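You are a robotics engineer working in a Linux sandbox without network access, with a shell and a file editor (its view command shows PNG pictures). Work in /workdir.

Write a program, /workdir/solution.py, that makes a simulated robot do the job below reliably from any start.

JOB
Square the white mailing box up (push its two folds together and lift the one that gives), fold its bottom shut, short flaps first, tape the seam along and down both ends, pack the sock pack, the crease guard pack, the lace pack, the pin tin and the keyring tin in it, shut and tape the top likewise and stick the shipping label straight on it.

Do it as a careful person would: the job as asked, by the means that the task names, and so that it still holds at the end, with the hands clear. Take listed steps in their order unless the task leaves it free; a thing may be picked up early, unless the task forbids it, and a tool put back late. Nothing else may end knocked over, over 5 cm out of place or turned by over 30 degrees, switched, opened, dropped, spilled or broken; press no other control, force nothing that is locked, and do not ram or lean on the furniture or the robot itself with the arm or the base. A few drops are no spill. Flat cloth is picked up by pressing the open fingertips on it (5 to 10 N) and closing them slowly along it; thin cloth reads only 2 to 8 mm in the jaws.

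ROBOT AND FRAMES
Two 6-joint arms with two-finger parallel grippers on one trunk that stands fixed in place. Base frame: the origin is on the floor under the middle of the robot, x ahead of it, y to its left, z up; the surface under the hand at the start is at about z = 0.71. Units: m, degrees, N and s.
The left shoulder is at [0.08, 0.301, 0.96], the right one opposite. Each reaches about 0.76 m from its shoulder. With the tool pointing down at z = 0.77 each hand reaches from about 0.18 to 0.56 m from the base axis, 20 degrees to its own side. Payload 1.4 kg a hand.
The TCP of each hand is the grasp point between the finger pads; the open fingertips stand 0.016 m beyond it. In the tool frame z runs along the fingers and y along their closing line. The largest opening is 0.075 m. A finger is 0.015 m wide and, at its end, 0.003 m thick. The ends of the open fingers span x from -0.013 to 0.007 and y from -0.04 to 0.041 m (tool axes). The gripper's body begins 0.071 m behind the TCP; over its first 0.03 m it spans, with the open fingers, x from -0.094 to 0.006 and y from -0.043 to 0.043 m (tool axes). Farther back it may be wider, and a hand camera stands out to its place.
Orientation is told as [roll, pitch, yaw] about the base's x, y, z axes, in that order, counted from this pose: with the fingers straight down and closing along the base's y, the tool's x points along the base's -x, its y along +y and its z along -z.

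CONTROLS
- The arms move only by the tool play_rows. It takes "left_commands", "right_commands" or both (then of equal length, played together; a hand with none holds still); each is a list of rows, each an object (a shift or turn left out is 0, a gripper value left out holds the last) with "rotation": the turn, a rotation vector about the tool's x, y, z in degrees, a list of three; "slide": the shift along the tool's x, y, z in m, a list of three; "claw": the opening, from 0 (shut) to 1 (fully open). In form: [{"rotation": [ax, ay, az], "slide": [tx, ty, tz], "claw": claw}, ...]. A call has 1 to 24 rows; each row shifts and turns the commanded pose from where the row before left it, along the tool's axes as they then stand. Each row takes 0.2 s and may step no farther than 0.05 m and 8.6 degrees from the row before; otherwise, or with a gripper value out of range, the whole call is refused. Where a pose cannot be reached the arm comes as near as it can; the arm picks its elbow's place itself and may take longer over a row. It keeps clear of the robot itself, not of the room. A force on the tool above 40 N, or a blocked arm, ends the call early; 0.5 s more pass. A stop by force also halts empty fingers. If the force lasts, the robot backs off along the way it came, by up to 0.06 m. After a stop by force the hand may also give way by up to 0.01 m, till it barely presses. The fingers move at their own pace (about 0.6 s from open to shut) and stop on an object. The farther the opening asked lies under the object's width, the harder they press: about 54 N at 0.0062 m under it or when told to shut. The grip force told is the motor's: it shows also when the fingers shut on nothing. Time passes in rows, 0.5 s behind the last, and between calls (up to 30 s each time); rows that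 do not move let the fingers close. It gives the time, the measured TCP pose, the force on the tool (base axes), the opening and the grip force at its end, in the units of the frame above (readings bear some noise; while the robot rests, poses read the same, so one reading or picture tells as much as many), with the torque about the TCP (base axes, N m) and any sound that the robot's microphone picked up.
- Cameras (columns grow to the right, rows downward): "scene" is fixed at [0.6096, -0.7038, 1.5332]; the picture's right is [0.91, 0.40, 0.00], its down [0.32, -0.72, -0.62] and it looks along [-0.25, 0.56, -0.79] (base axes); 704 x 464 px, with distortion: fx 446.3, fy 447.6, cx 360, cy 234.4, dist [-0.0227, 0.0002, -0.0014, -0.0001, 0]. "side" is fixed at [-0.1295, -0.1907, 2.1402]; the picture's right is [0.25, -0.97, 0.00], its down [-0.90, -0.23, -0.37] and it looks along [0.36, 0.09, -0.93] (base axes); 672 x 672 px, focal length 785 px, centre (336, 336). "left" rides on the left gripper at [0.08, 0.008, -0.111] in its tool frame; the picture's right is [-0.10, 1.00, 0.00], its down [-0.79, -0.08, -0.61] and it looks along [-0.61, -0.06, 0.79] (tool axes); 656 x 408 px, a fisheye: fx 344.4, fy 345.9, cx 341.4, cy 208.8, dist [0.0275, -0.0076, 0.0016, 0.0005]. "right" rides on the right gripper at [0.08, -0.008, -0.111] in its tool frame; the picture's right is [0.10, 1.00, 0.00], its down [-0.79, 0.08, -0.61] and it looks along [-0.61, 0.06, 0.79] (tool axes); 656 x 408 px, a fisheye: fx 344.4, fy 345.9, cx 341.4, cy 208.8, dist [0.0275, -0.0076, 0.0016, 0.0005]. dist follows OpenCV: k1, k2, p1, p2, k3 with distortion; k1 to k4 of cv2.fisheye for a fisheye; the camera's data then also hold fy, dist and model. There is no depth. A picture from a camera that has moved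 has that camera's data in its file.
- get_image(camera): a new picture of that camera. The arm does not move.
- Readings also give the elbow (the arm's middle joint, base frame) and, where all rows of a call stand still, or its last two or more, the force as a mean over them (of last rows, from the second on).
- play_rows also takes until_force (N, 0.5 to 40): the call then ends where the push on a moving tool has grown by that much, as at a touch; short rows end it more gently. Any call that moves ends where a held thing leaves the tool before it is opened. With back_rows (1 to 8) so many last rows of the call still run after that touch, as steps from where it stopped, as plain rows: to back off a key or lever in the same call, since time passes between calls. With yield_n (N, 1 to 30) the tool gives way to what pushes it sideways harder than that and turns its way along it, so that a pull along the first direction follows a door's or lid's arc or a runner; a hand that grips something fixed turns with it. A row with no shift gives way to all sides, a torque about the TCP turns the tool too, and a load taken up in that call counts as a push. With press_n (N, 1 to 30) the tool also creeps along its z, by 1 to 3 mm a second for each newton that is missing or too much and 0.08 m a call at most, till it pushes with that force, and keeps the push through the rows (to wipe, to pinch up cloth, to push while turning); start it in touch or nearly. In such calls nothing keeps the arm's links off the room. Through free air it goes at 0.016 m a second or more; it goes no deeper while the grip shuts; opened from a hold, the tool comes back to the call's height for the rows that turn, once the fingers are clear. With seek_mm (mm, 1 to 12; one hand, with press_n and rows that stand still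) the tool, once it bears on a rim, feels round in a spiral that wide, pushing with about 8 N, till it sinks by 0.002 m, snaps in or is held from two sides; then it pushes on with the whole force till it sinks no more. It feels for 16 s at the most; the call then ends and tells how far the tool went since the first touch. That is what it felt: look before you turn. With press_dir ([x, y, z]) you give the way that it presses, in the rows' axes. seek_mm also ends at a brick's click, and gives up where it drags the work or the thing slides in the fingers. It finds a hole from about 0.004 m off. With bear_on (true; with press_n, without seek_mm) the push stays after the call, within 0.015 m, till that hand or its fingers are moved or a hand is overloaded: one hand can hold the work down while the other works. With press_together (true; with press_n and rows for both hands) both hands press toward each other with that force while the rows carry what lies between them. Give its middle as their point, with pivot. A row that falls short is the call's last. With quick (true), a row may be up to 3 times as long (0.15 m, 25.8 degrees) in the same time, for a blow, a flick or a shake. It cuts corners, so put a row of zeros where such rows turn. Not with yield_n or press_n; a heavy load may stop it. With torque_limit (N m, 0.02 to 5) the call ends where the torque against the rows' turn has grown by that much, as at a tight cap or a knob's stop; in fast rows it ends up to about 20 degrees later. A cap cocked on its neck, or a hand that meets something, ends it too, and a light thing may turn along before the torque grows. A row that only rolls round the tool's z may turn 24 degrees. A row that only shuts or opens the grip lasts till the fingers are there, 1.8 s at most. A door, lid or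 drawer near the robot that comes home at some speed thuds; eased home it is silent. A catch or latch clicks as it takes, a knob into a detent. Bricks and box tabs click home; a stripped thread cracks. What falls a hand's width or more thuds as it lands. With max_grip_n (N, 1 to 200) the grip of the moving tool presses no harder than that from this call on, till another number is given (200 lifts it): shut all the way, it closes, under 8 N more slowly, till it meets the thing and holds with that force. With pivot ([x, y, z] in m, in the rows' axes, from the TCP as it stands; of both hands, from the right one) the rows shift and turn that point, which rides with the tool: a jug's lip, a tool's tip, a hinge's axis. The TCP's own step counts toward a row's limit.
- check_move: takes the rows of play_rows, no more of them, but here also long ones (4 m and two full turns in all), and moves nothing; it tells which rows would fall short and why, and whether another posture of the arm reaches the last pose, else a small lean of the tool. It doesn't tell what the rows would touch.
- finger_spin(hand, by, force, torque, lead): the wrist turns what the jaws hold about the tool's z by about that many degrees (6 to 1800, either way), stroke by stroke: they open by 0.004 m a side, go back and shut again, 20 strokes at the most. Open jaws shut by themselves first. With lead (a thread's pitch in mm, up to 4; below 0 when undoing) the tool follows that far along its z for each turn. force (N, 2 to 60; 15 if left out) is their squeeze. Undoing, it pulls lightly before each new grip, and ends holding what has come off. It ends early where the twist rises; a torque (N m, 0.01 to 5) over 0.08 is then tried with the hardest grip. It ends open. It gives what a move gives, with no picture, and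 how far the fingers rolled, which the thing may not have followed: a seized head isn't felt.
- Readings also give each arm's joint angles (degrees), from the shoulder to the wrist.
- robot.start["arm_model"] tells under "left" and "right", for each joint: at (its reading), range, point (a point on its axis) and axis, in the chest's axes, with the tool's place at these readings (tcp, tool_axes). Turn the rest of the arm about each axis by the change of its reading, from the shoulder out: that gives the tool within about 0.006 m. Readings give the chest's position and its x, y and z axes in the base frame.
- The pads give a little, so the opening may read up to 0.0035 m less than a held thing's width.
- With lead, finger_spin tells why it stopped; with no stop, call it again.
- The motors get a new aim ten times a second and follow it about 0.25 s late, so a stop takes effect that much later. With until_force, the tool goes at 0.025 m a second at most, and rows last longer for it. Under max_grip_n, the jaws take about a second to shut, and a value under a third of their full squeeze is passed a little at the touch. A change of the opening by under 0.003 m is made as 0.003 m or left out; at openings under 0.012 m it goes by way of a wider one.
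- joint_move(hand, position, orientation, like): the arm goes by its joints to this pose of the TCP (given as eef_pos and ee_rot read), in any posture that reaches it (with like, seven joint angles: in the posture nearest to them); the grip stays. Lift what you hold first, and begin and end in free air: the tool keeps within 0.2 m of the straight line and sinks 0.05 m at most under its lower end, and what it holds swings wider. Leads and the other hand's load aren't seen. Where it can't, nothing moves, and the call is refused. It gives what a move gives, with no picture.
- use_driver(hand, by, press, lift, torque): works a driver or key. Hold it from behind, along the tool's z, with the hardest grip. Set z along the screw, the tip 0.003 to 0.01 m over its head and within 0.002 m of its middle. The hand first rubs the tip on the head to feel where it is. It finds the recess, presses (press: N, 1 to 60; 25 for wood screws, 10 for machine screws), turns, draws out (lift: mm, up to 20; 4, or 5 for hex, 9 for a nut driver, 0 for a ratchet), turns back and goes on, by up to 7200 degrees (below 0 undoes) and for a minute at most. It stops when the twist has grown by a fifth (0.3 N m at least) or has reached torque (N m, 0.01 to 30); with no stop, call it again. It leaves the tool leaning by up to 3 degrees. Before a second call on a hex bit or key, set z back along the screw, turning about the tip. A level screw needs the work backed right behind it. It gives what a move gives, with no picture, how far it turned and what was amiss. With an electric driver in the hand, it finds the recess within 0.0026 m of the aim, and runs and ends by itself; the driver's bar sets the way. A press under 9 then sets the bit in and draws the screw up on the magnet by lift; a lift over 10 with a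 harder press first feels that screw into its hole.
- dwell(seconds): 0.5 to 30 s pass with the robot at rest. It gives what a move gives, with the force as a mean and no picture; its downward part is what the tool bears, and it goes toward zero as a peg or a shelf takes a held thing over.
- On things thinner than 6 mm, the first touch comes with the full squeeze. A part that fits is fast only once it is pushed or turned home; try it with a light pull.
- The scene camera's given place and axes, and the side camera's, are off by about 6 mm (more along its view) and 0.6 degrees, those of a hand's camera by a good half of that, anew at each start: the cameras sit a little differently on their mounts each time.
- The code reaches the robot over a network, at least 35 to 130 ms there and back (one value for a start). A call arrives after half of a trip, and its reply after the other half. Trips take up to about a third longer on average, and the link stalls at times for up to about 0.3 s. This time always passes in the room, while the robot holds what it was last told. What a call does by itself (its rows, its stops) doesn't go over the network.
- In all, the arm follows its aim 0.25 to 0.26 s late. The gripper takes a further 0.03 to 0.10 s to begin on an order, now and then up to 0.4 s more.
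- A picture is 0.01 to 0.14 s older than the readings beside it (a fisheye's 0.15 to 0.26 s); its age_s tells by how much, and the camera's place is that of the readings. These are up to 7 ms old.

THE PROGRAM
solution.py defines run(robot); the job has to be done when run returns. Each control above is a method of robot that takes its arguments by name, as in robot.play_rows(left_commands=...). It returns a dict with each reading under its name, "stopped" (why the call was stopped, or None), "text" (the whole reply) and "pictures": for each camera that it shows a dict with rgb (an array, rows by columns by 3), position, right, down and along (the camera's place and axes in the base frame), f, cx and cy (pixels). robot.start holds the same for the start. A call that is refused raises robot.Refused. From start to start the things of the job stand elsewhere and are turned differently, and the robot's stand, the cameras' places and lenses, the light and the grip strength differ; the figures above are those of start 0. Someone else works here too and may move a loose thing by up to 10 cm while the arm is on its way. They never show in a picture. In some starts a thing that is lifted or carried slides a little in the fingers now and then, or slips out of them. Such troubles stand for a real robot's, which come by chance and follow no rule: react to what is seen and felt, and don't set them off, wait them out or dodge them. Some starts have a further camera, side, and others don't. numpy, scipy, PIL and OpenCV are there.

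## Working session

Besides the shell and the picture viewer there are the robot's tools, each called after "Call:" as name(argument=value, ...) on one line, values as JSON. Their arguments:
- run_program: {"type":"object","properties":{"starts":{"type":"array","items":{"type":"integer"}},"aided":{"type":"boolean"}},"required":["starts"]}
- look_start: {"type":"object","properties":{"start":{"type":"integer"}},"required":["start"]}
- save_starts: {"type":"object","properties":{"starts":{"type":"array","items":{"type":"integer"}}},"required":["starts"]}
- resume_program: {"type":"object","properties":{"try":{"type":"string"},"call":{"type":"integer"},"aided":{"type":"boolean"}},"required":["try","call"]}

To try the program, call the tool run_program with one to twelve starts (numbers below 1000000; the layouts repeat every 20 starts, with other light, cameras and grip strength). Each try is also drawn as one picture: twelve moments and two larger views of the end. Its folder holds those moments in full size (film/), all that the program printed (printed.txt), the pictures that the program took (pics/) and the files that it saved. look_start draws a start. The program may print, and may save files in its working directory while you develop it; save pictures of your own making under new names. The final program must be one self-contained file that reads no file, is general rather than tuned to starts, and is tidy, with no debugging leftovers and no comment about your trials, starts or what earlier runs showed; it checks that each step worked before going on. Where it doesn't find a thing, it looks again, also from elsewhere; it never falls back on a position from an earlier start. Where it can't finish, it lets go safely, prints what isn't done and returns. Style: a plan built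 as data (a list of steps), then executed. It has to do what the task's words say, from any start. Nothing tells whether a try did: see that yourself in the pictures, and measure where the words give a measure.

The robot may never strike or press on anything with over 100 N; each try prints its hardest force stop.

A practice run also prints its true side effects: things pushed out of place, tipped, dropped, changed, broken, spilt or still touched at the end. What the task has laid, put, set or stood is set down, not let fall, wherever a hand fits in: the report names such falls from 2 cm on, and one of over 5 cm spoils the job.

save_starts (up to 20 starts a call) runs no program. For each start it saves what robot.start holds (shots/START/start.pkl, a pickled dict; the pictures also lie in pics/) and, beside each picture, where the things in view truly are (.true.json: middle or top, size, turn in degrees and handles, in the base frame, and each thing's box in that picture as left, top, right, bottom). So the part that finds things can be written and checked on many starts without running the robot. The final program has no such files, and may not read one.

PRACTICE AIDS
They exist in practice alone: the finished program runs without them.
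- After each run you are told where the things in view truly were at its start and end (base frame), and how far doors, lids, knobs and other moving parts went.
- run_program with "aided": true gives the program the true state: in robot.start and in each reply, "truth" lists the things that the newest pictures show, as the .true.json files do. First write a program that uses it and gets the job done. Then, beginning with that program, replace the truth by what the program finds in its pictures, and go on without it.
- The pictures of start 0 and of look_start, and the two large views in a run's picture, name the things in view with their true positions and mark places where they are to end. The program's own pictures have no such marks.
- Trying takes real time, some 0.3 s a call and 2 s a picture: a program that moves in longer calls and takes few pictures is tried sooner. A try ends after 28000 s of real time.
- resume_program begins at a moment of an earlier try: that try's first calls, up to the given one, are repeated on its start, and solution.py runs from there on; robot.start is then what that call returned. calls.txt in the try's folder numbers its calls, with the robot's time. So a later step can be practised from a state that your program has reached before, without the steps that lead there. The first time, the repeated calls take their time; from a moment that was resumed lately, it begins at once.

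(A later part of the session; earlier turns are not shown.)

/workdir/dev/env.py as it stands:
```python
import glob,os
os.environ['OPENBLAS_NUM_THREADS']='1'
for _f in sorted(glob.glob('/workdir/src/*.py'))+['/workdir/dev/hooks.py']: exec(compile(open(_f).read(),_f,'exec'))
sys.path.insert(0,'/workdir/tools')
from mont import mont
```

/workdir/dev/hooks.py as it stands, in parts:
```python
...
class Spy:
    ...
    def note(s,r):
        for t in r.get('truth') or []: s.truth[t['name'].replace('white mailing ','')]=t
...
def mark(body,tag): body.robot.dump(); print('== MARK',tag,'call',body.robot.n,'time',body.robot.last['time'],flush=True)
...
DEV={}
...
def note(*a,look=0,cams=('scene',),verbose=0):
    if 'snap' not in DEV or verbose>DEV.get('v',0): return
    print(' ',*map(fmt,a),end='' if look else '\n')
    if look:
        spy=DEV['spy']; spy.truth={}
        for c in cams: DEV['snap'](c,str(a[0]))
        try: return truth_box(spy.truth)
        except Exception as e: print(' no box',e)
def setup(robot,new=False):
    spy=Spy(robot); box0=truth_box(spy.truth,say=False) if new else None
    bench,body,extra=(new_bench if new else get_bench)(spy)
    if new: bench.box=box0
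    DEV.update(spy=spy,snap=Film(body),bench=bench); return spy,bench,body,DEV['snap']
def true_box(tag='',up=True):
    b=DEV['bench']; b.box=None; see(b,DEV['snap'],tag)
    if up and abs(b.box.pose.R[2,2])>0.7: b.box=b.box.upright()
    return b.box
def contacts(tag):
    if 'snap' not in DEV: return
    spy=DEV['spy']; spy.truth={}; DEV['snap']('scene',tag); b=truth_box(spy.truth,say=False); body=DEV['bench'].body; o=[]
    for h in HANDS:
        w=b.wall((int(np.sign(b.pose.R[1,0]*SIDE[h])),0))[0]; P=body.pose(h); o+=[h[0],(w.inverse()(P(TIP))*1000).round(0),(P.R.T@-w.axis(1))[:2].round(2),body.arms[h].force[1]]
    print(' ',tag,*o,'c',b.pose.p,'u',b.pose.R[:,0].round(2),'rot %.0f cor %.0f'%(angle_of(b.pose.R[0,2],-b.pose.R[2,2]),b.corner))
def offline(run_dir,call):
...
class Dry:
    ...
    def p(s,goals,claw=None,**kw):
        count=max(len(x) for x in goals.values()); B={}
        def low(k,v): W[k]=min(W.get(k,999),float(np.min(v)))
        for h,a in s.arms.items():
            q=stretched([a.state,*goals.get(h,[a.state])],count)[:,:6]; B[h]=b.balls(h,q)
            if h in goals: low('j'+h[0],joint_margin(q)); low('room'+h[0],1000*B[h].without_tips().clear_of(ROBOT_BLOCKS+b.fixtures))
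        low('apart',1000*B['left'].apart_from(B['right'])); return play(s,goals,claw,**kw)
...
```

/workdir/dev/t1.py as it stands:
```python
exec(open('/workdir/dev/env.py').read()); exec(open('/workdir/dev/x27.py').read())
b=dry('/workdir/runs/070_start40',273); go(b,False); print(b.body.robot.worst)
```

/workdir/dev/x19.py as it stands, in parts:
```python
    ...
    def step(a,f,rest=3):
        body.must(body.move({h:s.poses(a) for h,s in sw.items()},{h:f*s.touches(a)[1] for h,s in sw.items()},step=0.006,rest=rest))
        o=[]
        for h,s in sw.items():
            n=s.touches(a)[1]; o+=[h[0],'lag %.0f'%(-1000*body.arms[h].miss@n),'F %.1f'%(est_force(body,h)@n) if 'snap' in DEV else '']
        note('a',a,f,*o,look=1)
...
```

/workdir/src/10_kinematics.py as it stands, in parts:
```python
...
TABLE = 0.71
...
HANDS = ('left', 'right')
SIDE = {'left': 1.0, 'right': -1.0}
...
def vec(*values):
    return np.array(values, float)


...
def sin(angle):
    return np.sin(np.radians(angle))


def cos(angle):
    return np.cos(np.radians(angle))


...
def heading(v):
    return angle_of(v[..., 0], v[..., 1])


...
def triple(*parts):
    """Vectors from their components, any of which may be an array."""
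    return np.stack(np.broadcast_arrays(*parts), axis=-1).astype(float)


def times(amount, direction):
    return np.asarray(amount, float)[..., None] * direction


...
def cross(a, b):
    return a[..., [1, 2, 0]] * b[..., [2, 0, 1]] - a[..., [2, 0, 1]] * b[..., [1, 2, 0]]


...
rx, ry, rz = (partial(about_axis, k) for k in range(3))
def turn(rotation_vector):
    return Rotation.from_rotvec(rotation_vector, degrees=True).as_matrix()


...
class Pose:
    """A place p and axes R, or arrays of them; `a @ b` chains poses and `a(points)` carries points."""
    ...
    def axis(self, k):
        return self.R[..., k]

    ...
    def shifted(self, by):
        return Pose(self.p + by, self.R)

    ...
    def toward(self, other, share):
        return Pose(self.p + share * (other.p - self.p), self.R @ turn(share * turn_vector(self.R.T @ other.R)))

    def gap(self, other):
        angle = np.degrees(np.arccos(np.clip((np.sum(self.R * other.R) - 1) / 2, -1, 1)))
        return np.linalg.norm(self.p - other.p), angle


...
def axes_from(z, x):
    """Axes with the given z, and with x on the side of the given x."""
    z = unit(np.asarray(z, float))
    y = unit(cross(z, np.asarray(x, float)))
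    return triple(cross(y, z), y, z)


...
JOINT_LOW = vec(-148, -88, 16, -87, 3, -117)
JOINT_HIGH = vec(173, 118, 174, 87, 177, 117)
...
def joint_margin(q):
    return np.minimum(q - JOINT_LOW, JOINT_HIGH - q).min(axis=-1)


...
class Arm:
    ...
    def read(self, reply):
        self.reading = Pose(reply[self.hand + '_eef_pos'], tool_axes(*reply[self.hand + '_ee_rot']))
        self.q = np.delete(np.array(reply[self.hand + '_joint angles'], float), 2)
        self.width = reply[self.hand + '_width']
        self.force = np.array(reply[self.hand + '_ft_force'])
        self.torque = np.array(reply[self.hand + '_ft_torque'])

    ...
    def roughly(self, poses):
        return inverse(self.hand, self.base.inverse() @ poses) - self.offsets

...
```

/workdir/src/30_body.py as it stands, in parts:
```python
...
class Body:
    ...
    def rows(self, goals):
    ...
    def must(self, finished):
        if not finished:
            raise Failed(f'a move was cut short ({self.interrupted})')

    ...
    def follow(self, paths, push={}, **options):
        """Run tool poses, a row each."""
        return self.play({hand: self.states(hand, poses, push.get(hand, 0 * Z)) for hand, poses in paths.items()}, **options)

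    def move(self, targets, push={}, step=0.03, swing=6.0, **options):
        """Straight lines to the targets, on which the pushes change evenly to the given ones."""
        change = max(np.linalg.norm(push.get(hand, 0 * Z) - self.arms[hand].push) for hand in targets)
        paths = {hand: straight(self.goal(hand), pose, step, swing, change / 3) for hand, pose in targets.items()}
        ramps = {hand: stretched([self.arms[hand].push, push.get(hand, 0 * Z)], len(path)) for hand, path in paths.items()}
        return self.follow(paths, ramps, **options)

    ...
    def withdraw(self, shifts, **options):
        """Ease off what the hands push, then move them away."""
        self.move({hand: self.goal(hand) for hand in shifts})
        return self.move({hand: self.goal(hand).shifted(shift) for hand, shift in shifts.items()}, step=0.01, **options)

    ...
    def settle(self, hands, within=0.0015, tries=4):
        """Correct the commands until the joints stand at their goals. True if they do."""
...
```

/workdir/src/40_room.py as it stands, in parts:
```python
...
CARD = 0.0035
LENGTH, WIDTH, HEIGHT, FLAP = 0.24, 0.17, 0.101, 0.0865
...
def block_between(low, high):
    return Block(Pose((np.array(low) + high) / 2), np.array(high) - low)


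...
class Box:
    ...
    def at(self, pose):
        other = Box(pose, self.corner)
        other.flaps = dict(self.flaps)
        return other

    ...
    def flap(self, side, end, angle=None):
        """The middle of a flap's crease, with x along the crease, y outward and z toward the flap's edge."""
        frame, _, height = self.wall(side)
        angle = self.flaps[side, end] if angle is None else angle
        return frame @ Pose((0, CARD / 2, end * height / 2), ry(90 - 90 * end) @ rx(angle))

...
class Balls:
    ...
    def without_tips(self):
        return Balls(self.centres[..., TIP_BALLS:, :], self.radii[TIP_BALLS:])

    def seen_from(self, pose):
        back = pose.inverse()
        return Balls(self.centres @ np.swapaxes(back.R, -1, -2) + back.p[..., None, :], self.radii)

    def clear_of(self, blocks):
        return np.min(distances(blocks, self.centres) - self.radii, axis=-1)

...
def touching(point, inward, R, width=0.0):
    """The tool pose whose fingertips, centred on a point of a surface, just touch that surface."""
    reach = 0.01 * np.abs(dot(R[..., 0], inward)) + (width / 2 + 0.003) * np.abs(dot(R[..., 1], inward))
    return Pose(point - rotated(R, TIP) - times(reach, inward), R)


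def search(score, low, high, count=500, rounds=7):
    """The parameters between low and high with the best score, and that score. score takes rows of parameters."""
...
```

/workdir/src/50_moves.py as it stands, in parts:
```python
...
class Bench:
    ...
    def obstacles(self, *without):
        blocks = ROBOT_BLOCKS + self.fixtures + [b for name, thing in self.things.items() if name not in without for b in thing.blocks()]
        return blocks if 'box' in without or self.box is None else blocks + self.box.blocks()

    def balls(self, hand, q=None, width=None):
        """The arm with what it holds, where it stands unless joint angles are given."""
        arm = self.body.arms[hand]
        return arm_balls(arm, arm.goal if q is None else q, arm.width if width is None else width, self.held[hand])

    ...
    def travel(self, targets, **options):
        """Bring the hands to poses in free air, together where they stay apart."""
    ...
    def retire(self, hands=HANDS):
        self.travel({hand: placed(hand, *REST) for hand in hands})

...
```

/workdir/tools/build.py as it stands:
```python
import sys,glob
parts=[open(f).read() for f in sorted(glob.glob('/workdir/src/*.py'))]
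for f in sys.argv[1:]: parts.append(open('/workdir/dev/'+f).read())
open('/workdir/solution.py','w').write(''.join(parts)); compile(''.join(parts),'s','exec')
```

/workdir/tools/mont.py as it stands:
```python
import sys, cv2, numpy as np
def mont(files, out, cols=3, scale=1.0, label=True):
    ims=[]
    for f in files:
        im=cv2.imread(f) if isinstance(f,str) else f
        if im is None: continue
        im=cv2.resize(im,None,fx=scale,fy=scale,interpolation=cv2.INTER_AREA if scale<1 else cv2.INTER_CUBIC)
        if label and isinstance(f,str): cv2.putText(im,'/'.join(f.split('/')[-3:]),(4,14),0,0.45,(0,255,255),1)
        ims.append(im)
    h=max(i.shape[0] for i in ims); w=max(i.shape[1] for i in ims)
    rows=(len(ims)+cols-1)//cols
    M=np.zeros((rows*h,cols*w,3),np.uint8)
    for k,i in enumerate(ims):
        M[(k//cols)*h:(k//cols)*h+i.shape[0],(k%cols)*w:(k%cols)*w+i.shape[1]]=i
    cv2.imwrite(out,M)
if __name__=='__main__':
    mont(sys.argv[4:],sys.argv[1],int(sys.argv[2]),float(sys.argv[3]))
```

Call:
resume_program(try="070_start40", call=273, aided=true)

```text
start 40: the program ran to its end; ended at 570 s after 47 calls; force stops 0; side effects: none; picture: runs/071_start40/film.png
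truly, at the start (base frame, m): white mailing box middle [0.335, 0.035, 0.712], turned -90.0 degrees; sock pack middle [0.445, 0.37, 0.735], turned -90.0 degrees; white mailing box inside top [0.29, 0.035, 0.798], turned -90.0 degrees; crease guard pack middle [0.35, 0.375, 0.733], turned -90.0 degrees; lace pack middle [0.26, 0.38, 0.729], turned -90.0 degrees; pin tin middle [0.405, 0.25, 0.729], turned -90.0 degrees; keyring tin middle [0.29, 0.255, 0.727], turned -90.0 degrees; shipping label middle [0.37, -0.512, 0.791], turned -90.0 degrees; white mailing box front bottom flap middle [0.241, 0.035, 0.712], turned to 0.0 degrees (shut 90.0, open 0.0); white mailing box left bottom flap middle [0.245, 0.07, 0.719], turned to 0.0 degrees (shut 90.0, open 0.0); white mailing box left wall middle [0.335, 0.07, 0.719], turned to 2.0 degrees (shut 90.0, open 0.0); white mailing box back bottom flap middle [0.241, -0.135, 0.722], turned to 0.0 degrees (shut 90.0, open 0.0); white mailing box back wall middle [0.335, -0.135, 0.722], turned to 178.0 degrees (shut 90.0, open 0.0); white mailing box right bottom flap middle [0.245, -0.17, 0.715], turned to -0.0 degrees (shut 90.0, open 0.0); white mailing box right wall middle [0.335, -0.17, 0.715], turned to 2.0 degrees (shut 90.0, open 0.0); white mailing box front top flap middle [0.429, 0.035, 0.712], turned to 0.0 degrees (shut 90.0, open 0.0)
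truly, at the end (base frame, m): white mailing box middle [0.318, -0.031, 0.846], turned -92.0 degrees; sock pack middle [0.445, 0.37, 0.735], turned -90.0 degrees; white mailing box inside top [0.405, -0.034, 0.891], turned -92.0 degrees; crease guard pack middle [0.35, 0.375, 0.733], turned -90.0 degrees; lace pack middle [0.26, 0.38, 0.729], turned -90.0 degrees; pin tin middle [0.405, 0.25, 0.729], turned -90.0 degrees; keyring tin middle [0.29, 0.255, 0.727], turned -90.0 degrees; shipping label middle [0.37, -0.512, 0.791], turned -90.0 degrees; white mailing box left top flap middle [0.409, 0.088, 0.757], turned to -0.4 degrees (shut 90.0, open 0.0); white mailing box right wall middle [0.402, -0.156, 0.846], turned to 89.8 degrees (shut 90.0, open 0.0); white mailing box left wall middle [0.409, 0.088, 0.846], turned to 89.8 degrees (shut 90.0, open 0.0); white mailing box right top flap middle [0.401, -0.156, 0.757], turned to 0.0 degrees (shut 90.0, open 0.0); white mailing box right bottom flap middle [0.403, -0.112, 0.893], turned to 90.1 degrees (shut 90.0, open 0.0); white mailing box left bottom flap middle [0.408, 0.045, 0.893], turned to 90.7 degrees (shut 90.0, open 0.0); white mailing box front top flap middle [0.319, -0.031, 0.753], turned to 0.3 degrees (shut 90.0, open 0.0); white mailing box front bottom flap middle [0.362, -0.032, 0.897], turned to 90.3 degrees (shut 90.0, open 0.0)
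truly, parts that move: white mailing box front bottom flap turns from 90 (shut) to 0 (open) degrees: 0 at the start, 0 to 90.3 on the way, 90.3 at the end; white mailing box left bottom flap turns from 90 (shut) to 0 (open) degrees: 0 at the start, 0 to 95.8 on the way, 90.7 at the end; white mailing box left wall turns from 90 (shut) to 0 (open) degrees: 2 at the start, 2 to 89.9 on the way, 89.8 at the end; white mailing box back bottom flap turns from 90 (shut) to 0 (open) degrees: 0 at the start, 0 to 90.3 on the way, 90.2 at the end; white mailing box back wall turns from 90 (shut) to 0 (open) degrees: 178 at the start, 90.1 to 178 on the way, 90.2 at the end; white mailing box right bottom flap turns from 90 (shut) to 0 (open) degrees: -0 at the start, -0 to 92.8 on the way, 90.1 at the end; white mailing box right wall turns from 90 (shut) to 0 (open) degrees: 2 at the start, 2 to 89.9 on the way, 89.8 at the end; white mailing box front top flap turns from 90 (shut) to 0 (open) degrees: 0 at the start, -0.9 to 0.7 on the way, 0.3 at the end
er 90.2 fit mm 0.7/4 B:0,91,0,0 T:0,-0,0,0
  clamp left [143.524  17.373  22.   ] 2.515
  clamp right [-54.602  17.781  22.   ] 2.274
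  clamped l [61.  5. 10.] [-0.22 -0.29] 4.2 r [-60.   5.   9.] [0.11 0.35] -4.8 c [ 0.338 -0.029  0.847] u [ 0.05  1.   -0.  ] rot 90 cor 90
  12 l [ 60.   5. -25.] [-0.21 -0.29] 6.0 r [-60.   5. -24.] [0.11 0.35] -9.0 c [ 0.338 -0.029  0.846] u [ 0.06  1.   -0.  ] rot 90 cor 90
  29 l [ 62.   1. -57.] [-0.21 -0.25] 0.9 r [-56.  -0. -56.] [0.1  0.33] -0.4 c [ 0.338 -0.03   0.846] u [ 0.05  1.   -0.  ] rot 90 cor 90
  45 l [ 56.  -1. -72.] [-0.21 -0.24] -0.6 r [-50.  -0. -69.] [0.1  0.32] -0.3 c [ 0.338 -0.03   0.846] u [ 0.05  1.   -0.  ] rot 90 cor 90
  61 l [ 46.  -2. -68.] [-0.21 -0.24] 0.0 r [-38.  -1. -67.] [0.1  0.33] 2.4 c [ 0.338 -0.03   0.846] u [ 0.05  1.   -0.  ] rot 90 cor 90
  78 l [ 33.  -4. -55.] [-0.2  -0.22] -0.1 r [-24.  -2. -51.] [0.1  0.31] 2.2 c [ 0.338 -0.031  0.846] u [ 0.05  1.   -0.  ] rot 90 cor 90
  90 l [ 10.  -5. -53.] [-0.15 -0.16] 4.6 r [ -5.  -3. -49.] [0.09 0.22] -5.7 c [ 0.339 -0.031  0.846] u [ 0.05  1.   -0.  ] rot 90 cor 90
  R2   box [ 0.337 -0.012  0.86 ] u [ 0.05  0.99 -0.12] w [-0.   -0.12 -0.99] yaw 87.3 corner 90.2 fit mm 0.7/9 B:96,91,90,90 T:-0,-0,0,0
== MARK R2 call 310 time 541.7
  clamp left [165.036   5.353  22.   ] 1.426
  clamp right [158.511  -7.877  22.   ] 2.979
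  clamped l [64.  5.  0.] [-0.23 -0.1 ] 4.6 r [-65.   6. -30.] [-0.46 -0.14] -5.6 c [ 0.367 -0.018  0.847] u [0.05 1.   0.  ] rot 90 cor 90
  12 l [63.  4. -0.] [-0.21 -0.15] 4.1 r [-69.   5. -24.] [-0.47 -0.07] -5.4 c [ 0.362 -0.02   0.863] u [ 0.06  1.   -0.01] rot 102 cor 90
  29 l [63.  4. -0.] [-0.17 -0.19] 4.1 r [-75.   5. -21.] [-0.48  0.02] -3.1 c [ 0.362 -0.022  0.87 ] u [ 0.06  1.   -0.  ] rot 114 cor 90
  45 l [63.  4. -0.] [-0.12 -0.22] 4.2 r [-77.   5. -19.] [-0.46  0.13] -3.1 c [ 0.365 -0.024  0.871] u [ 0.07  1.   -0.  ] rot 120 cor 90
  61 l [64.  3.  0.] [-0.05 -0.23] 5.9 r [-71.   4. -16.] [-0.43  0.22] -3.7 c [ 0.372 -0.028  0.867] u [ 0.07  1.   -0.  ] rot 119 cor 90
  78 l [62.  3.  2.] [-0.02 -0.15] 5.6 r [-59.   4.  -2.] [-0.35  0.34] -7.2 c [ 0.38  -0.033  0.865] u [ 0.06  1.   -0.  ] rot 116 cor 90
  90 l [65.  4. 21.] [-0.02 -0.11] 8.5 r [-80.   4.  32.] [-0.27  0.41] -7.6 c [ 0.405 -0.034  0.847] u [0.03 1.   0.  ] rot 90 cor 90
  R3   box [ 0.405 -0.034  0.846] u [ 0.03  1.   -0.  ] w [-0. -0. -1.] yaw 88.2 corner 90.2 fit mm 0.9/9 B:91,90,90,0 T:-0,0,0,0
== MARK R3 call 333 time 569.5
```

```bash
cd /workdir
cat > dev/t3.py <<'EOF'
exec(open('/workdir/dev/env.py').read())
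b=offline('/workdir/runs/070_start40',273)
def one(hand,start,goal,lift=0.008):
    share = np.linspace(0,1,7)
    steps = [start.toward(goal, s) for s in share]
    points = b.box.at(Pose()).points()
    heights = [TABLE - step(points)[:, 2].min() + step.p[2] + lift for step in steps]; heights[0]-=lift
    poses = Pose([(*step.p[:2], z) for step, z in zip(steps, heights)], np.array([step.R for step in steps]))
    arm=b.body.arms[hand]; s=SIDE[hand]
    blocks, own = b.obstacles('box'), b.box.at(Pose()).blocks()
    res=[]
    for flip in (0,180):
        def marg(rows):
            lean,along = rows.T[..., None]
            # box frame: top flaps at -z, upper wall at -y after one more roll
            z=triple(-s*cos(lean),0,sin(lean)); R=axes_from(z,cross(Y,z))@rz(flip)
            T=poses@Pose(triple(s*(LENGTH/2-0.018),-(WIDTH+CARD)/2,-HEIGHT/2-along),R)
            q=arm.roughly(T); balls = b.balls(hand, q, 0.02)
            return q,np.array([joint_margin(q) / 8, balls.clear_of(blocks) / 0.015, balls.without_tips().seen_from(poses).clear_of(own) / 0.004])
        best,m=search(lambda r:marg(r)[1].min(axis=(0,2)),(-10,.03),(80,.075),count=60)
        q,M=marg(best[None]); q=q[0]; M=M[:,0]
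        k=np.argmin(joint_margin(q)); j=np.argmin(np.minimum(q[k]-JOINT_LOW,JOINT_HIGH-q[k]))
        res.append((m,'%s f%d %s j%.1f(j%d@%d) r%.1f@%d o%.1f'%(hand[0],flip,(best*(1,1000)).round(),M[0].min(),j+1,k,M[1].min(),M[1].argmin(),M[2].min())))
    return max(res)[1]
def P(x,y,h,n): return Pose((x,y,0),rz(h)@rx(90*n))
print(P(0,0,90,1).R.round(), P(0,0,90,2).R.round())
for x,y,h,x2 in ((.335,-.03,90,.335),(.36,-.03,90,.32),(.38,-.03,90,.32),(.42,-.03,90,.35),(.37,-.13,90,.32),(.37,-.13,75,.32),(.37,.07,90,.32),(.37,.07,100,.32)):
    print(x,y,h,*[one(hd,P(x,y,h,1),P(x2,y,h,2)) for hd in HANDS],sep=' | ')
EOF
python3 dev/t3.py
```

```text
[[ 0. -0.  1.]
 [ 1.  0. -0.]
 [ 0.  1.  0.]] [[ 0.  1.  0.]
 [ 1. -0. -0.]
 [ 0.  0. -1.]]
0.335 | -0.03 | 90 | l f0 [73. 37.] j-5.8(j4@0) r-5.8@0 o0.2 | r f0 [ 2. 30.] j-5.7(j4@0) r-3.4@0 o-0.4
0.36 | -0.03 | 90 | l f180 [10. 30.] j-5.7(j4@2) r-3.4@4 o-0.4 | r f0 [ 2. 30.] j-5.0(j4@0) r-3.4@0 o-0.4
0.38 | -0.03 | 90 | l f180 [10. 30.] j-5.1(j4@2) r-3.8@0 o-0.4 | r f0 [ 2. 30.] j-4.4(j4@0) r-3.4@0 o-0.4
0.42 | -0.03 | 90 | l f180 [11. 30.] j-3.9(j4@0) r-3.8@0 o-0.4 | r f0 [ 1. 30.] j-3.3(j4@0) r-3.3@0 o-0.4
0.37 | -0.13 | 90 | l f180 [25. 30.] j-5.1(j6@6) r-3.5@3 o-0.8 | r f0 [33. 56.] j-2.0(j4@0) r-3.8@1 o-1.4
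0.37 | -0.13 | 75 | l f180 [17. 30.] j-3.0(j4@0) r-3.0@0 o-0.5 | r f0 [11. 52.] j-2.2(j4@0) r-3.2@1 o-0.4
0.37 | 0.07 | 90 | l f180 [11. 32.] j-0.4(j5@0) r-3.8@1 o-0.4 | r f0 [12. 30.] j-5.1(j4@1) r-3.1@4 o-0.5
0.37 | 0.07 | 100 | l f0 [80. 67.] j-2.5(j4@0) r-5.5@1 o2.5 | r f0 [ 8. 30.] j-3.4(j4@0) r-3.0@0 o-0.4
```

```bash
cd /workdir; sed -i 's/,-(WIDTH+CARD)\/2,-HEIGHT/,(WIDTH+CARD)\/2,-HEIGHT/' dev/t3.py; python3 dev/t3.py | tail -8
```

```text
0.335 | -0.03 | 90 | l f0 [80. 35.] j-2.9(j4@0) r-2.9@0 o1.1 | r f180 [80. 75.] j-3.8(j4@0) r-3.3@0 o4.0
0.36 | -0.03 | 90 | l f0 [80. 60.] j-2.9(j4@0) r-2.9@0 o1.6 | r f0 [ 2. 30.] j-3.1(j4@0) r0.3@6 o-0.3
0.38 | -0.03 | 90 | l f0 [80. 30.] j-2.9(j4@0) r-1.9@0 o0.3 | r f0 [ 2. 30.] j-2.5(j4@0) r0.3@6 o-0.3
0.42 | -0.03 | 90 | l f180 [10. 30.] j-1.9(j4@0) r3.0@6 o-0.4 | r f0 [ 2. 30.] j-1.4(j4@0) r0.5@6 o-0.3
0.37 | -0.13 | 90 | l f0 [69. 31.] j-1.1(j4@0) r-1.9@0 o-1.9 | r f0 [36. 74.] j-0.5(j5@0) r-0.5@0 o-0.4
0.37 | -0.13 | 75 | l f180 [15. 30.] j-1.0(j4@0) r2.1@6 o-0.5 | r f0 [11. 74.] j-0.5(j5@0) r-0.5@0 o-0.4
0.37 | 0.07 | 90 | l f180 [10. 30.] j-0.4(j4@0) r0.0@6 o-0.4 | r f180 [80. 35.] j-1.8(j4@0) r-1.9@0 o1.0
0.37 | 0.07 | 100 | l f0 [77. 75.] j-1.7(j4@0) r-2.1@0 o3.9 | r f0 [ 8. 30.] j-1.5(j4@0) r3.0@6 o-0.3
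```

```bash
cd /workdir; cat > dev/t4.py <<'EOF'
__name__='x'; exec(open('/workdir/dev/t2.py').read())
b.things={}; b.fixtures=[block_between((0.16,-1,0.6),(1,1,0.71)),block_between((0.2,0.13,0.7),(0.6,0.5,0.755)),block_between((0.2,-.5,0.7),(0.6,-.21,0.772))]
for way in (1,-1):
  for x,y,h in ((.335,-.05,90),(.335,-.05,80),(.335,0,90),(.40,-.05,81)):
    for end,W in ((2,.05),(1.85,.05),(1.85,.03),(1.75,.04)):
        s,g=P(x,y,h,way),P(x,y,h,way*end); G=P(x,y,h,2*way)
        print(way,x,y,h,end,W,*[one(hd,s,g,(s.R[2]+G.R[2])*(0,.04,.033),15,W,0.003) for hd in HANDS],sep=' | ')
EOF
python3 dev/t4.py
```

```text
1 | 0.335 | -0.05 | 90 | 2 | 0.05 | l [64. 10.  8. 15.] j0.6(j5@8) r-0.0@8 o3.8 | r [ -6.  10.  -6. -15.] j-2.6(j4@1) r-2.7@8 o4.1
1 | 0.335 | -0.05 | 90 | 1.85 | 0.05 | l [57. 13.  6. 15.] j0.9(j4@0) r0.9@8 o3.8 | r [  6. -15.  -1. -15.] j-0.4(j5@0) r-0.9@8 o4.6
1 | 0.335 | -0.05 | 90 | 1.85 | 0.03 | l [57. 13.  6. 15.] j0.9(j4@0) r0.9@8 o3.8 | r [  6. -15.  -1. -15.] j-0.4(j5@0) r-0.9@8 o4.6
1 | 0.335 | -0.05 | 90 | 1.75 | 0.04 | l [60. 13.  8. 15.] j1.0(j5@8) r1.0@0 o3.8 | r [ 16. -15.   0. -15.] j-0.0(j5@0) r-0.0@8 o4.6
1 | 0.335 | -0.05 | 80 | 2 | 0.05 | l [48. 14. -2. 15.] j-0.8(j4@8) r-0.7@8 o3.8 | r [-123.   12.    4.   15.] j0.2(j3@0) r-1.5@8 o3.9
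1 | 0.335 | -0.05 | 80 | 1.85 | 0.05 | l [53. 13. -3. 15.] j0.8(j4@8) r0.7@8 o3.8 | r [-115.   15.   -2.   15.] j0.5(j3@0) r0.0@0 o3.9
1 | 0.335 | -0.05 | 80 | 1.85 | 0.03 | l [53. 15. -2. 15.] j0.7(j4@8) r0.7@8 o3.8 | r [-115.   15.    4.   15.] j0.5(j3@0) r0.0@0 o3.9
1 | 0.335 | -0.05 | 80 | 1.75 | 0.04 | l [50. 15.  6. 15.] j1.4(j5@8) r1.4@8 o3.8 | r [-120.   15.   -2.   15.] j0.2(j3@0) r0.2@0 o3.9
1 | 0.335 | 0 | 90 | 2 | 0.05 | l [57.  7.  3. 15.] j-0.2(j4@8) r-0.3@8 o3.8 | r [-122.   12.    4.   15.] j-0.3(j4@8) r-1.5@8 o3.9
1 | 0.335 | 0 | 90 | 1.85 | 0.05 | l [62. 14.  5. 15.] j1.1(j4@8) r1.1@8 o3.8 | r [-115.   15.   -2.   15.] j0.5(j4@8) r0.0@0 o3.9
1 | 0.335 | 0 | 90 | 1.85 | 0.03 | l [62. 14.  5. 15.] j1.1(j4@8) r1.1@8 o3.8 | r [-115.   15.   -2.   15.] j0.5(j4@8) r0.0@0 o3.9
1 | 0.335 | 0 | 90 | 1.75 | 0.04 | l [60. 15.  5. 15.] j1.3(j3@0) r1.3@0 o3.8 | r [-126.   15.   -1.   15.] j1.0(j3@0) r0.3@8 o3.9
1 | 0.4 | -0.05 | 81 | 2 | 0.05 | l [36. 10.  2. 15.] j-1.2(j4@8) r-1.2@8 o3.8 | r [-122.   13.    5.   15.] j-1.0(j4@8) r-1.5@8 o3.9
1 | 0.4 | -0.05 | 81 | 1.85 | 0.05 | l [-166.  -13.   -7.  -15.] j0.8(j5@0) r0.4@8 o4.6 | r [-115.   15.    3.   15.] j0.0(j4@8) r0.0@8 o3.9
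1 | 0.4 | -0.05 | 81 | 1.85 | 0.03 | l [-166.  -13.   -7.  -15.] j0.8(j5@0) r0.4@8 o4.6 | r [-115.   15.    3.   15.] j0.0(j4@8) r0.0@8 o3.9
1 | 0.4 | -0.05 | 81 | 1.75 | 0.04 | l [47. 15. -1. 15.] j1.3(j4@8) r1.3@8 o3.8 | r [-126.   15.   -1.   15.] j1.2(j5@7) r0.3@8 o3.9
-1 | 0.335 | -0.05 | 90 | 2 | 0.05 | l [-34.  11.   3.  15.] j-1.3(j4@8) r-1.3@8 o3.9 | r [-125.  -11.   -7.   11.] j-2.1(j4@5) r-2.1@7 o4.0
-1 | 0.335 | -0.05 | 90 | 1.85 | 0.05 | l [-47.  12.  -1.  15.] j0.5(j4@8) r0.5@8 o3.9 | r [-99. -15.   1. -15.] j-0.4(j5@8) r-0.4@8 o4.6
-1 | 0.335 | -0.05 | 90 | 1.85 | 0.03 | l [-47.  12.  -1.  15.] j0.5(j4@8) r0.5@8 o3.9 | r [-93. -15.  -0. -15.] j-0.2(j5@8) r-0.2@0 o4.6
-1 | 0.335 | -0.05 | 90 | 1.75 | 0.04 | l [-57.  15.   2.  13.] j1.1(j5@0) r1.3@8 o3.9 | r [-97. -15.   3. -15.] j-0.1(j5@8) r-0.1@0 o4.6
-1 | 0.335 | -0.05 | 80 | 2 | 0.05 | l [-57.  10.  -8.  15.] j-0.4(j4@8) r-0.4@8 o3.9 | r [-131.  -10.    0.    8.] j-0.8(j4@5) r-1.7@8 o4.2
-1 | 0.335 | -0.05 | 80 | 1.85 | 0.05 | l [-65.  15.  -1.  15.] j1.3(j5@3) r1.2@0 o3.9 | r [119.  12.  -6.  12.] j-0.4(j3@8) r-0.4@8 o4.0
-1 | 0.335 | -0.05 | 80 | 1.85 | 0.03 | l [-64.  15.  -2.  15.] j1.2(j5@4) r1.2@8 o3.9 | r [127.  13.  -7.  15.] j-0.4(j3@8) r-0.4@8 o3.8
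-1 | 0.335 | -0.05 | 80 | 1.75 | 0.04 | l [-58.  15.   2.  14.] j1.4(j5@0) r1.4@0 o3.9 | r [129.  13.  -4.  15.] j0.5(j3@8) r0.2@8 o3.8
-1 | 0.335 | 0 | 90 | 2 | 0.05 | l [-46.  11.   7.  15.] j-0.6(j4@8) r-0.8@8 o3.9 | r [129.   7.  -1.  15.] j-1.7(j4@8) r-1.8@8 o3.8
-1 | 0.335 | 0 | 90 | 1.85 | 0.05 | l [-54.  14.  -3.  15.] j0.8(j3@8) r0.8@8 o3.9 | r [116.  15.  -2.  15.] j0.0(j4@8) r0.0@8 o3.8
-1 | 0.335 | 0 | 90 | 1.85 | 0.03 | l [-54.  14.   4.  15.] j0.8(j3@8) r0.8@8 o3.9 | r [116.  15.  -2.  15.] j0.3(j4@8) r0.0@8 o3.8
-1 | 0.335 | 0 | 90 | 1.75 | 0.04 | l [-57.  15.   0.  14.] j1.3(j5@0) r1.4@0 o3.9 | r [126.  15.  -5.  15.] j0.7(j5@4) r0.3@0 o3.8
-1 | 0.4 | -0.05 | 81 | 2 | 0.05 | l [-65.  15.  -3.  15.] j0.1(j4@8) r0.0@8 o3.9 | r [125.   4.  -2.  15.] j-1.6(j4@8) r-1.6@8 o3.8
-1 | 0.4 | -0.05 | 81 | 1.85 | 0.05 | l [-67.  15.  -1.  14.] j1.1(j5@5) r1.1@0 o3.9 | r [115.  15.  -8.  15.] j0.3(j5@4) r0.0@0 o3.8
-1 | 0.4 | -0.05 | 81 | 1.85 | 0.03 | l [-66.  15.  -1.  14.] j1.2(j4@0) r1.1@0 o3.9 | r [115.  15.   1.  15.] j1.0(j4@8) r0.0@0 o3.8
-1 | 0.4 | -0.05 | 81 | 1.75 | 0.04 | l [ 96. -15.  -6. -15.] j1.1(j5@8) r1.1@8 o4.6 | r [126.  15.  -8.  15.] j0.4(j5@4) r0.3@8 o3.8
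```

```bash
cd /workdir; cat > dev/t5.py <<'EOF'
exec(open('/workdir/dev/env.py').read())
b=offline('/workdir/runs/070_start40',273); taped=b.box
b.things={}; b.fixtures=[block_between((0.16,-1,0.6),(1,1,0.71)),block_between((0.2,0.13,0.7),(0.6,0.5,0.755)),block_between((0.2,-.5,0.7),(0.6,-.21,0.772))]
def one(hand,start,goal,spot,firm,L=15,W=0.05,lift=0.004):
    share = np.linspace(0,1,11)
    steps = [start.toward(goal, s) for s in share]
    points = b.box.at(Pose()).points()
    heights = np.array([TABLE - step(points)[:, 2].min() + step.p[2] for step in steps])+lift*(share>0)*(share<firm)
    poses = Pose([(*step.p[:2], z) for step, z in zip(steps, heights)], np.array([step.R for step in steps]))
    held=np.array([start.toward(goal,min(s,firm)).R for s in share]); u=np.minimum(share/firm,1); loose=np.clip((share-firm)/(1-firm+1e-9),0,1)
    arm=b.body.arms[hand]; end = np.sign(poses[0].axis(0)[1]) * SIDE[hand]; inward=-end*poses.axis(0)
    blocks, own = b.obstacles('box'), b.box.at(Pose()).blocks()
    dip=np.array([turn(15*k*cross(Z,n)) for k,n in zip(loose,inward)])
    def marg(rows):
        spin, first, bulge, last = rows.T[..., None]
        lean = first + (last - first) * u + 4 * bulge * u * (1 - u)
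        R = dip@held @ rx(spin) @ ry(np.clip(lean, -L, L) - 90 * end)
        q=arm.roughly(touching(poses(spot + end * (LENGTH / 2 + CARD) * X), inward, R, W))
        balls = b.balls(hand, q, W)
        return q,np.array([joint_margin(q) / 8, balls.clear_of(blocks) / 0.015, balls.without_tips().seen_from(poses).clear_of(own) / 0.008])
    span=vec(180,L,8,L); best,m=search(lambda r:marg(r)[1].min(axis=(0,2)),-span,span,count=120)
    q,M=marg(best[None]); q=q[0]; M=M[:,0]
    k=np.argmin(joint_margin(q)); j=np.argmin(np.minimum(q[k]-JOINT_LOW,JOINT_HIGH-q[k]))
    return '%s %.0f %.0f j%.1f(j%d@%d) r%.1f@%d'%(hand[0],best[0],best[3],M[0].min(),j+1,k,M[1].min(),M[1].argmin())
def P(x,y,h,n): return Pose((x,y,0),rz(h)@rx(90*n))
for x,y in ((.31,-.05),(.335,-.05),(.335,0),(.40,-.05),(.40,0)):
  h=90+heading(vec(x-.06,y))
  for way in (1,-1):
    for n,sp,firm in ((0,(0,.03,.012),1),(0,(0,.03,.012),.7),(1,(0,.04,.033),.7)):
        s,g=P(x,y,h,way*n),P(x,y,h,way*(n+1))
        print(x,y,round(h),way,'R%d'%(n+2),firm,*[one(hd,s,g,(s.R[2]+g.R[2])*sp,firm) for hd in HANDS],sep=' | ')
EOF
python3 dev/t5.py
```

```text
0.31 | -0.05 | 79 | 1 | R2 | 1 | l 132 15 j1.0(j5@3) r1.0@10 | r -32 14 j0.3(j3@0) r0.3@10
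0.31 | -0.05 | 79 | 1 | R2 | 0.7 | l 129 15 j1.4(j5@7) r2.9@10 | r -9 15 j1.2(j3@0) r1.2@0
0.31 | -0.05 | 79 | 1 | R3 | 0.7 | l 64 15 j1.3(j4@7) r1.2@0 | r -111 13 j-0.0(j3@0) r-0.0@0
0.31 | -0.05 | 79 | -1 | R2 | 1 | l -146 15 j1.3(j4@10) r1.6@10 | r 57 15 j-0.4(j3@10) r-0.4@10
0.31 | -0.05 | 79 | -1 | R2 | 0.7 | l -166 15 j1.4(j5@0) r2.3@0 | r 48 15 j1.2(j5@0) r1.7@10
0.31 | -0.05 | 79 | -1 | R3 | 0.7 | l -64 15 j1.3(j5@3) r1.2@10 | r 134 15 j-0.2(j3@10) r-0.4@10
0.335 | -0.05 | 80 | 1 | R2 | 1 | l 130 15 j0.9(j4@10) r0.9@10 | r -32 15 j0.5(j5@0) r0.5@10
0.335 | -0.05 | 80 | 1 | R2 | 0.7 | l 119 15 j1.4(j5@7) r2.6@0 | r -18 15 j1.2(j5@7) r1.3@0
0.335 | -0.05 | 80 | 1 | R3 | 0.7 | l 62 15 j1.2(j4@7) r1.2@10 | r -116 15 j0.4(j3@0) r0.1@0
0.335 | -0.05 | 80 | -1 | R2 | 1 | l -149 14 j1.3(j4@10) r1.7@10 | r 47 15 j-0.1(j3@10) r-0.1@10
0.335 | -0.05 | 80 | -1 | R2 | 0.7 | l -166 15 j1.4(j5@0) r2.3@0 | r 35 15 j1.3(j5@0) r1.7@0
0.335 | -0.05 | 80 | -1 | R3 | 0.7 | l -64 15 j1.4(j5@2) r1.2@10 | r 121 15 j-0.1(j3@10) r-0.1@10
0.335 | 0 | 90 | 1 | R2 | 1 | l 141 13 j1.1(j5@0) r1.2@10 | r -35 15 j0.4(j4@10) r0.4@10
0.335 | 0 | 90 | 1 | R2 | 0.7 | l 147 15 j1.3(j5@7) r2.6@0 | r -36 15 j1.2(j5@5) r1.5@0
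0.335 | 0 | 90 | 1 | R3 | 0.7 | l 64 15 j1.3(j5@7) r1.2@10 | r -116 15 j1.2(j5@7) r0.1@0
0.335 | 0 | 90 | -1 | R2 | 1 | l -141 12 j1.1(j3@10) r1.1@10 | r 37 15 j0.5(j5@0) r0.3@10
0.335 | 0 | 90 | -1 | R2 | 0.7 | l -166 14 j1.4(j5@0) r2.3@0 | r 16 14 j1.2(j5@0) r1.2@0
0.335 | 0 | 90 | -1 | R3 | 0.7 | l -62 15 j1.2(j3@10) r1.2@10 | r 116 15 j1.1(j3@10) r0.1@10
0.4 | -0.05 | 82 | 1 | R2 | 1 | l 123 15 j0.7(j4@10) r0.7@10 | r -39 15 j0.3(j4@10) r0.2@10
0.4 | -0.05 | 82 | 1 | R2 | 0.7 | l 113 15 j1.4(j5@7) r2.8@10 | r -47 15 j1.3(j5@7) r1.8@10
0.4 | -0.05 | 82 | 1 | R3 | 0.7 | l 55 15 j1.0(j4@7) r1.0@10 | r -116 15 j1.2(j5@7) r0.1@0
0.4 | -0.05 | 82 | -1 | R2 | 1 | l -156 13 j1.2(j5@10) r1.9@10 | r 32 15 j0.6(j4@10) r0.6@10
0.4 | -0.05 | 82 | -1 | R2 | 0.7 | l 29 -15 j1.3(j5@7) r1.5@10 | r 18 15 j1.3(j5@0) r1.3@0
0.4 | -0.05 | 82 | -1 | R3 | 0.7 | l -65 15 j1.2(j4@0) r1.2@0 | r 116 15 j1.3(j5@0) r0.1@0
0.4 | 0 | 90 | 1 | R2 | 1 | l 130 15 j1.0(j5@5) r1.0@10 | r -44 15 j0.0(j4@10) r0.0@10
0.4 | 0 | 90 | 1 | R2 | 0.7 | l 119 15 j1.4(j5@7) r2.8@10 | r -62 15 j1.3(j5@7) r1.7@10
0.4 | 0 | 90 | 1 | R3 | 0.7 | l 63 15 j1.2(j4@7) r1.2@10 | r -116 15 j1.0(j4@7) r0.1@0
0.4 | 0 | 90 | -1 | R2 | 1 | l -149 13 j1.3(j5@0) r1.5@10 | r 28 15 j0.7(j4@10) r0.7@10
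0.4 | 0 | 90 | -1 | R2 | 0.7 | l -168 15 j1.4(j5@0) r2.3@0 | r 17 15 j1.2(j5@0) r1.2@0
0.4 | 0 | 90 | -1 | R3 | 0.7 | l -64 15 j1.3(j5@2) r1.2@10 | r 116 15 j0.8(j5@3) r0.1@0
```

```bash
cd /workdir; cat > src/60_box.py <<'EOF'


# ---------------------------------------------------------------- turning the box over

CLAMP_FORCE, CLAMP_WIDTH, CLAMP_LEAN = 8.0, 0.05, 15.0


def resting(box, centre, R):
    """The pose of the box when it has these axes and touches the table."""
    return Pose((*centre[:2], TABLE - box.at(Pose(R=R)).points()[:, 2].min()), R)


def clamp_path(bench, hand, poses, share, firm, spot):
    """Tool poses that keep both fingertips on a short wall while the box passes through `poses`.

    The fingertips grip only while they stand nearly square on the card. Beyond the share `firm` of the way the table
    rights the box, so the hand turns no farther and leans down instead, which keeps it above the things beside it."""
    arm = bench.body.arms[hand]
    end = np.sign(poses[0].axis(0)[1]) * SIDE[hand]
    inward = -end * poses.axis(0)
    blocks, own = bench.obstacles('box'), bench.box.at(Pose()).blocks()
    held = np.minimum(share, firm)
    dips = turn(times(50 * (share - held), cross(Z, inward)))
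    frames = dips @ np.array([poses[0].toward(poses[-1], s).R for s in held])

    def tools(rows, at=slice(None)):
        spin, first, bulge, last = rows.T[..., None]
        part = held[at] / firm
        lean = np.clip(first + (last - first) * part + 4 * bulge * part * (1 - part), -CLAMP_LEAN, CLAMP_LEAN)
        return touching(poses[at](spot + end * (LENGTH / 2 + CARD) * X), inward[at], frames[at] @ rx(spin) @ ry(lean - 90 * end), CLAMP_WIDTH)

    def score(rows, at=slice(None, None, 4)):
        q = arm.roughly(tools(rows, at))
        balls = bench.balls(hand, q, CLAMP_WIDTH)
        margins = joint_margin(q) / 8, balls.clear_of(blocks) / 0.015, balls.without_tips().seen_from(poses[at]).clear_of(own) / 0.008
        return np.min(margins, axis=(0, 2)) - np.abs(np.diff(q, axis=1)).max(axis=(1, 2)) / 300

    span = vec(180, CLAMP_LEAN, 8, CLAMP_LEAN)
    best, margin = search(score, -span, span, count=120)
    note('clamp', hand, best, margin) #DEV
    return tools(best[None])[0]


def carry_box(bench, goal, spot, firm=1.0):
    """Clamp the box between both hands, at a spot of its short walls, and bring it to a pose, just above the table."""
    body, start = bench.body, bench.box.pose
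    distance, angle = start.gap(goal)
    share = np.r_[0, np.linspace(0, 1, 4 * int(max(angle / 9, distance / 0.03, 1)) + 3), 1]
    steps = [resting(bench.box, step.p, step.R) for step in map(partial(start.toward, goal), share)]
    carried = (share <= firm) & (np.arange(len(share)) % (len(share) - 1) > 0)
    poses = Pose([step.p for step in steps], np.array([step.R for step in steps])).shifted(times(0.006 * carried, Z))
    paths = {hand: clamp_path(bench, hand, poses, share, firm, spot) for hand in HANDS}
    inward = {hand: -SIDE[hand] * np.sign(start.axis(0)[1]) * poses.axis(0) for hand in HANDS}
    eased = np.clip((share - firm) / 0.08, 0, 1)
    push = {hand: times(CLAMP_FORCE - 4.5 * eased, inward[hand]) + times(0.55 - 1.5 * eased, Z) for hand in HANDS}
    bench.travel({hand: paths[hand][0].shifted(-0.02 * inward[hand][0]) for hand in HANDS}, claw=CLAMP_WIDTH)
    body.settle(HANDS)
    body.move({hand: paths[hand][0] for hand in HANDS}, step=0.008)
    body.move({hand: paths[hand][0] for hand in HANDS}, {hand: push[hand][0] for hand in HANDS}, rest=2)
    if DEV.get('v'): #DEV
        for a in range(1, len(share), 6): #DEV
            body.must(body.follow({hand: paths[hand][a:a + 6] for hand in HANDS}, {hand: push[hand][a:a + 6] for hand in HANDS})); contacts('%.0f' % (90 * share[a:a + 6][-1])) #DEV
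    else: #DEV
     body.must(body.follow({hand: paths[hand][1:] for hand in HANDS}, {hand: push[hand][1:] for hand in HANDS}))
    contacts('carried') #DEV
    body.withdraw({hand: -0.025 * inward[hand][-1] for hand in HANDS})
    bench.box = bench.box.at(goal)


def facing_robot(centre):
    """The axes of an upright box at this place that both hands clamp best."""
    return rz(90 + heading(vec(centre[0] - 0.06, centre[1])))


def roll_box(bench, centre):
    """Tip the box over by a quarter turn, away from the robot. The fingertips press on the side that comes up."""
    start = bench.box.pose
    along = start.axis(0) * np.sign(start.axis(0)[1])
    goal = resting(bench.box, centre, facing_robot(centre) @ rx(90) @ rz(-heading(along)) @ start.R)
    spot = (start.R[2] + goal.R[2]) * (0, 0.048, 0.03)
    carry_box(bench, goal, spot, 0.9 if goal.p[2] > start.p[2] else 0.7)


def shift_box(bench, centre, axes):
    carry_box(bench, resting(bench.box, centre, axes), 0.02 * Z)
EOF
cat > dev/x27.py <<'EOF'
def go(bench,live=True):
    DEV['v']=live
    roll_box(bench,(.335,-.02))
    if live: true_box('R2'); mark(bench.body,'R2')
    roll_box(bench,(.335,-.02)); bench.retire()
    if live: true_box('R3'); mark(bench.body,'R3')
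def run(robot):
    spy,bench,body,snap=setup(robot); true_box('start'); go(bench)
EOF
python3 dev/t1.py; python3 tools/build.py hooks.py x27.py
```

```text
  clamp left [-30.429 -14.975  -0.341 -15.   ] 1.353 
  clamp right [164.407 -15.     -3.976 -15.   ] 1.261 
  clamp left [71.592 13.467  3.644 14.907] 1.213 
  clamp right [-98.832  13.851   3.659  11.65 ] 0.8946 
{'jl': 5.4965668641061, 'rooml': 21.63870418304111, 'jr': 3.3571426794220542, 'roomr': 32.226146374617, 'apart': 245.57583094839674}
```

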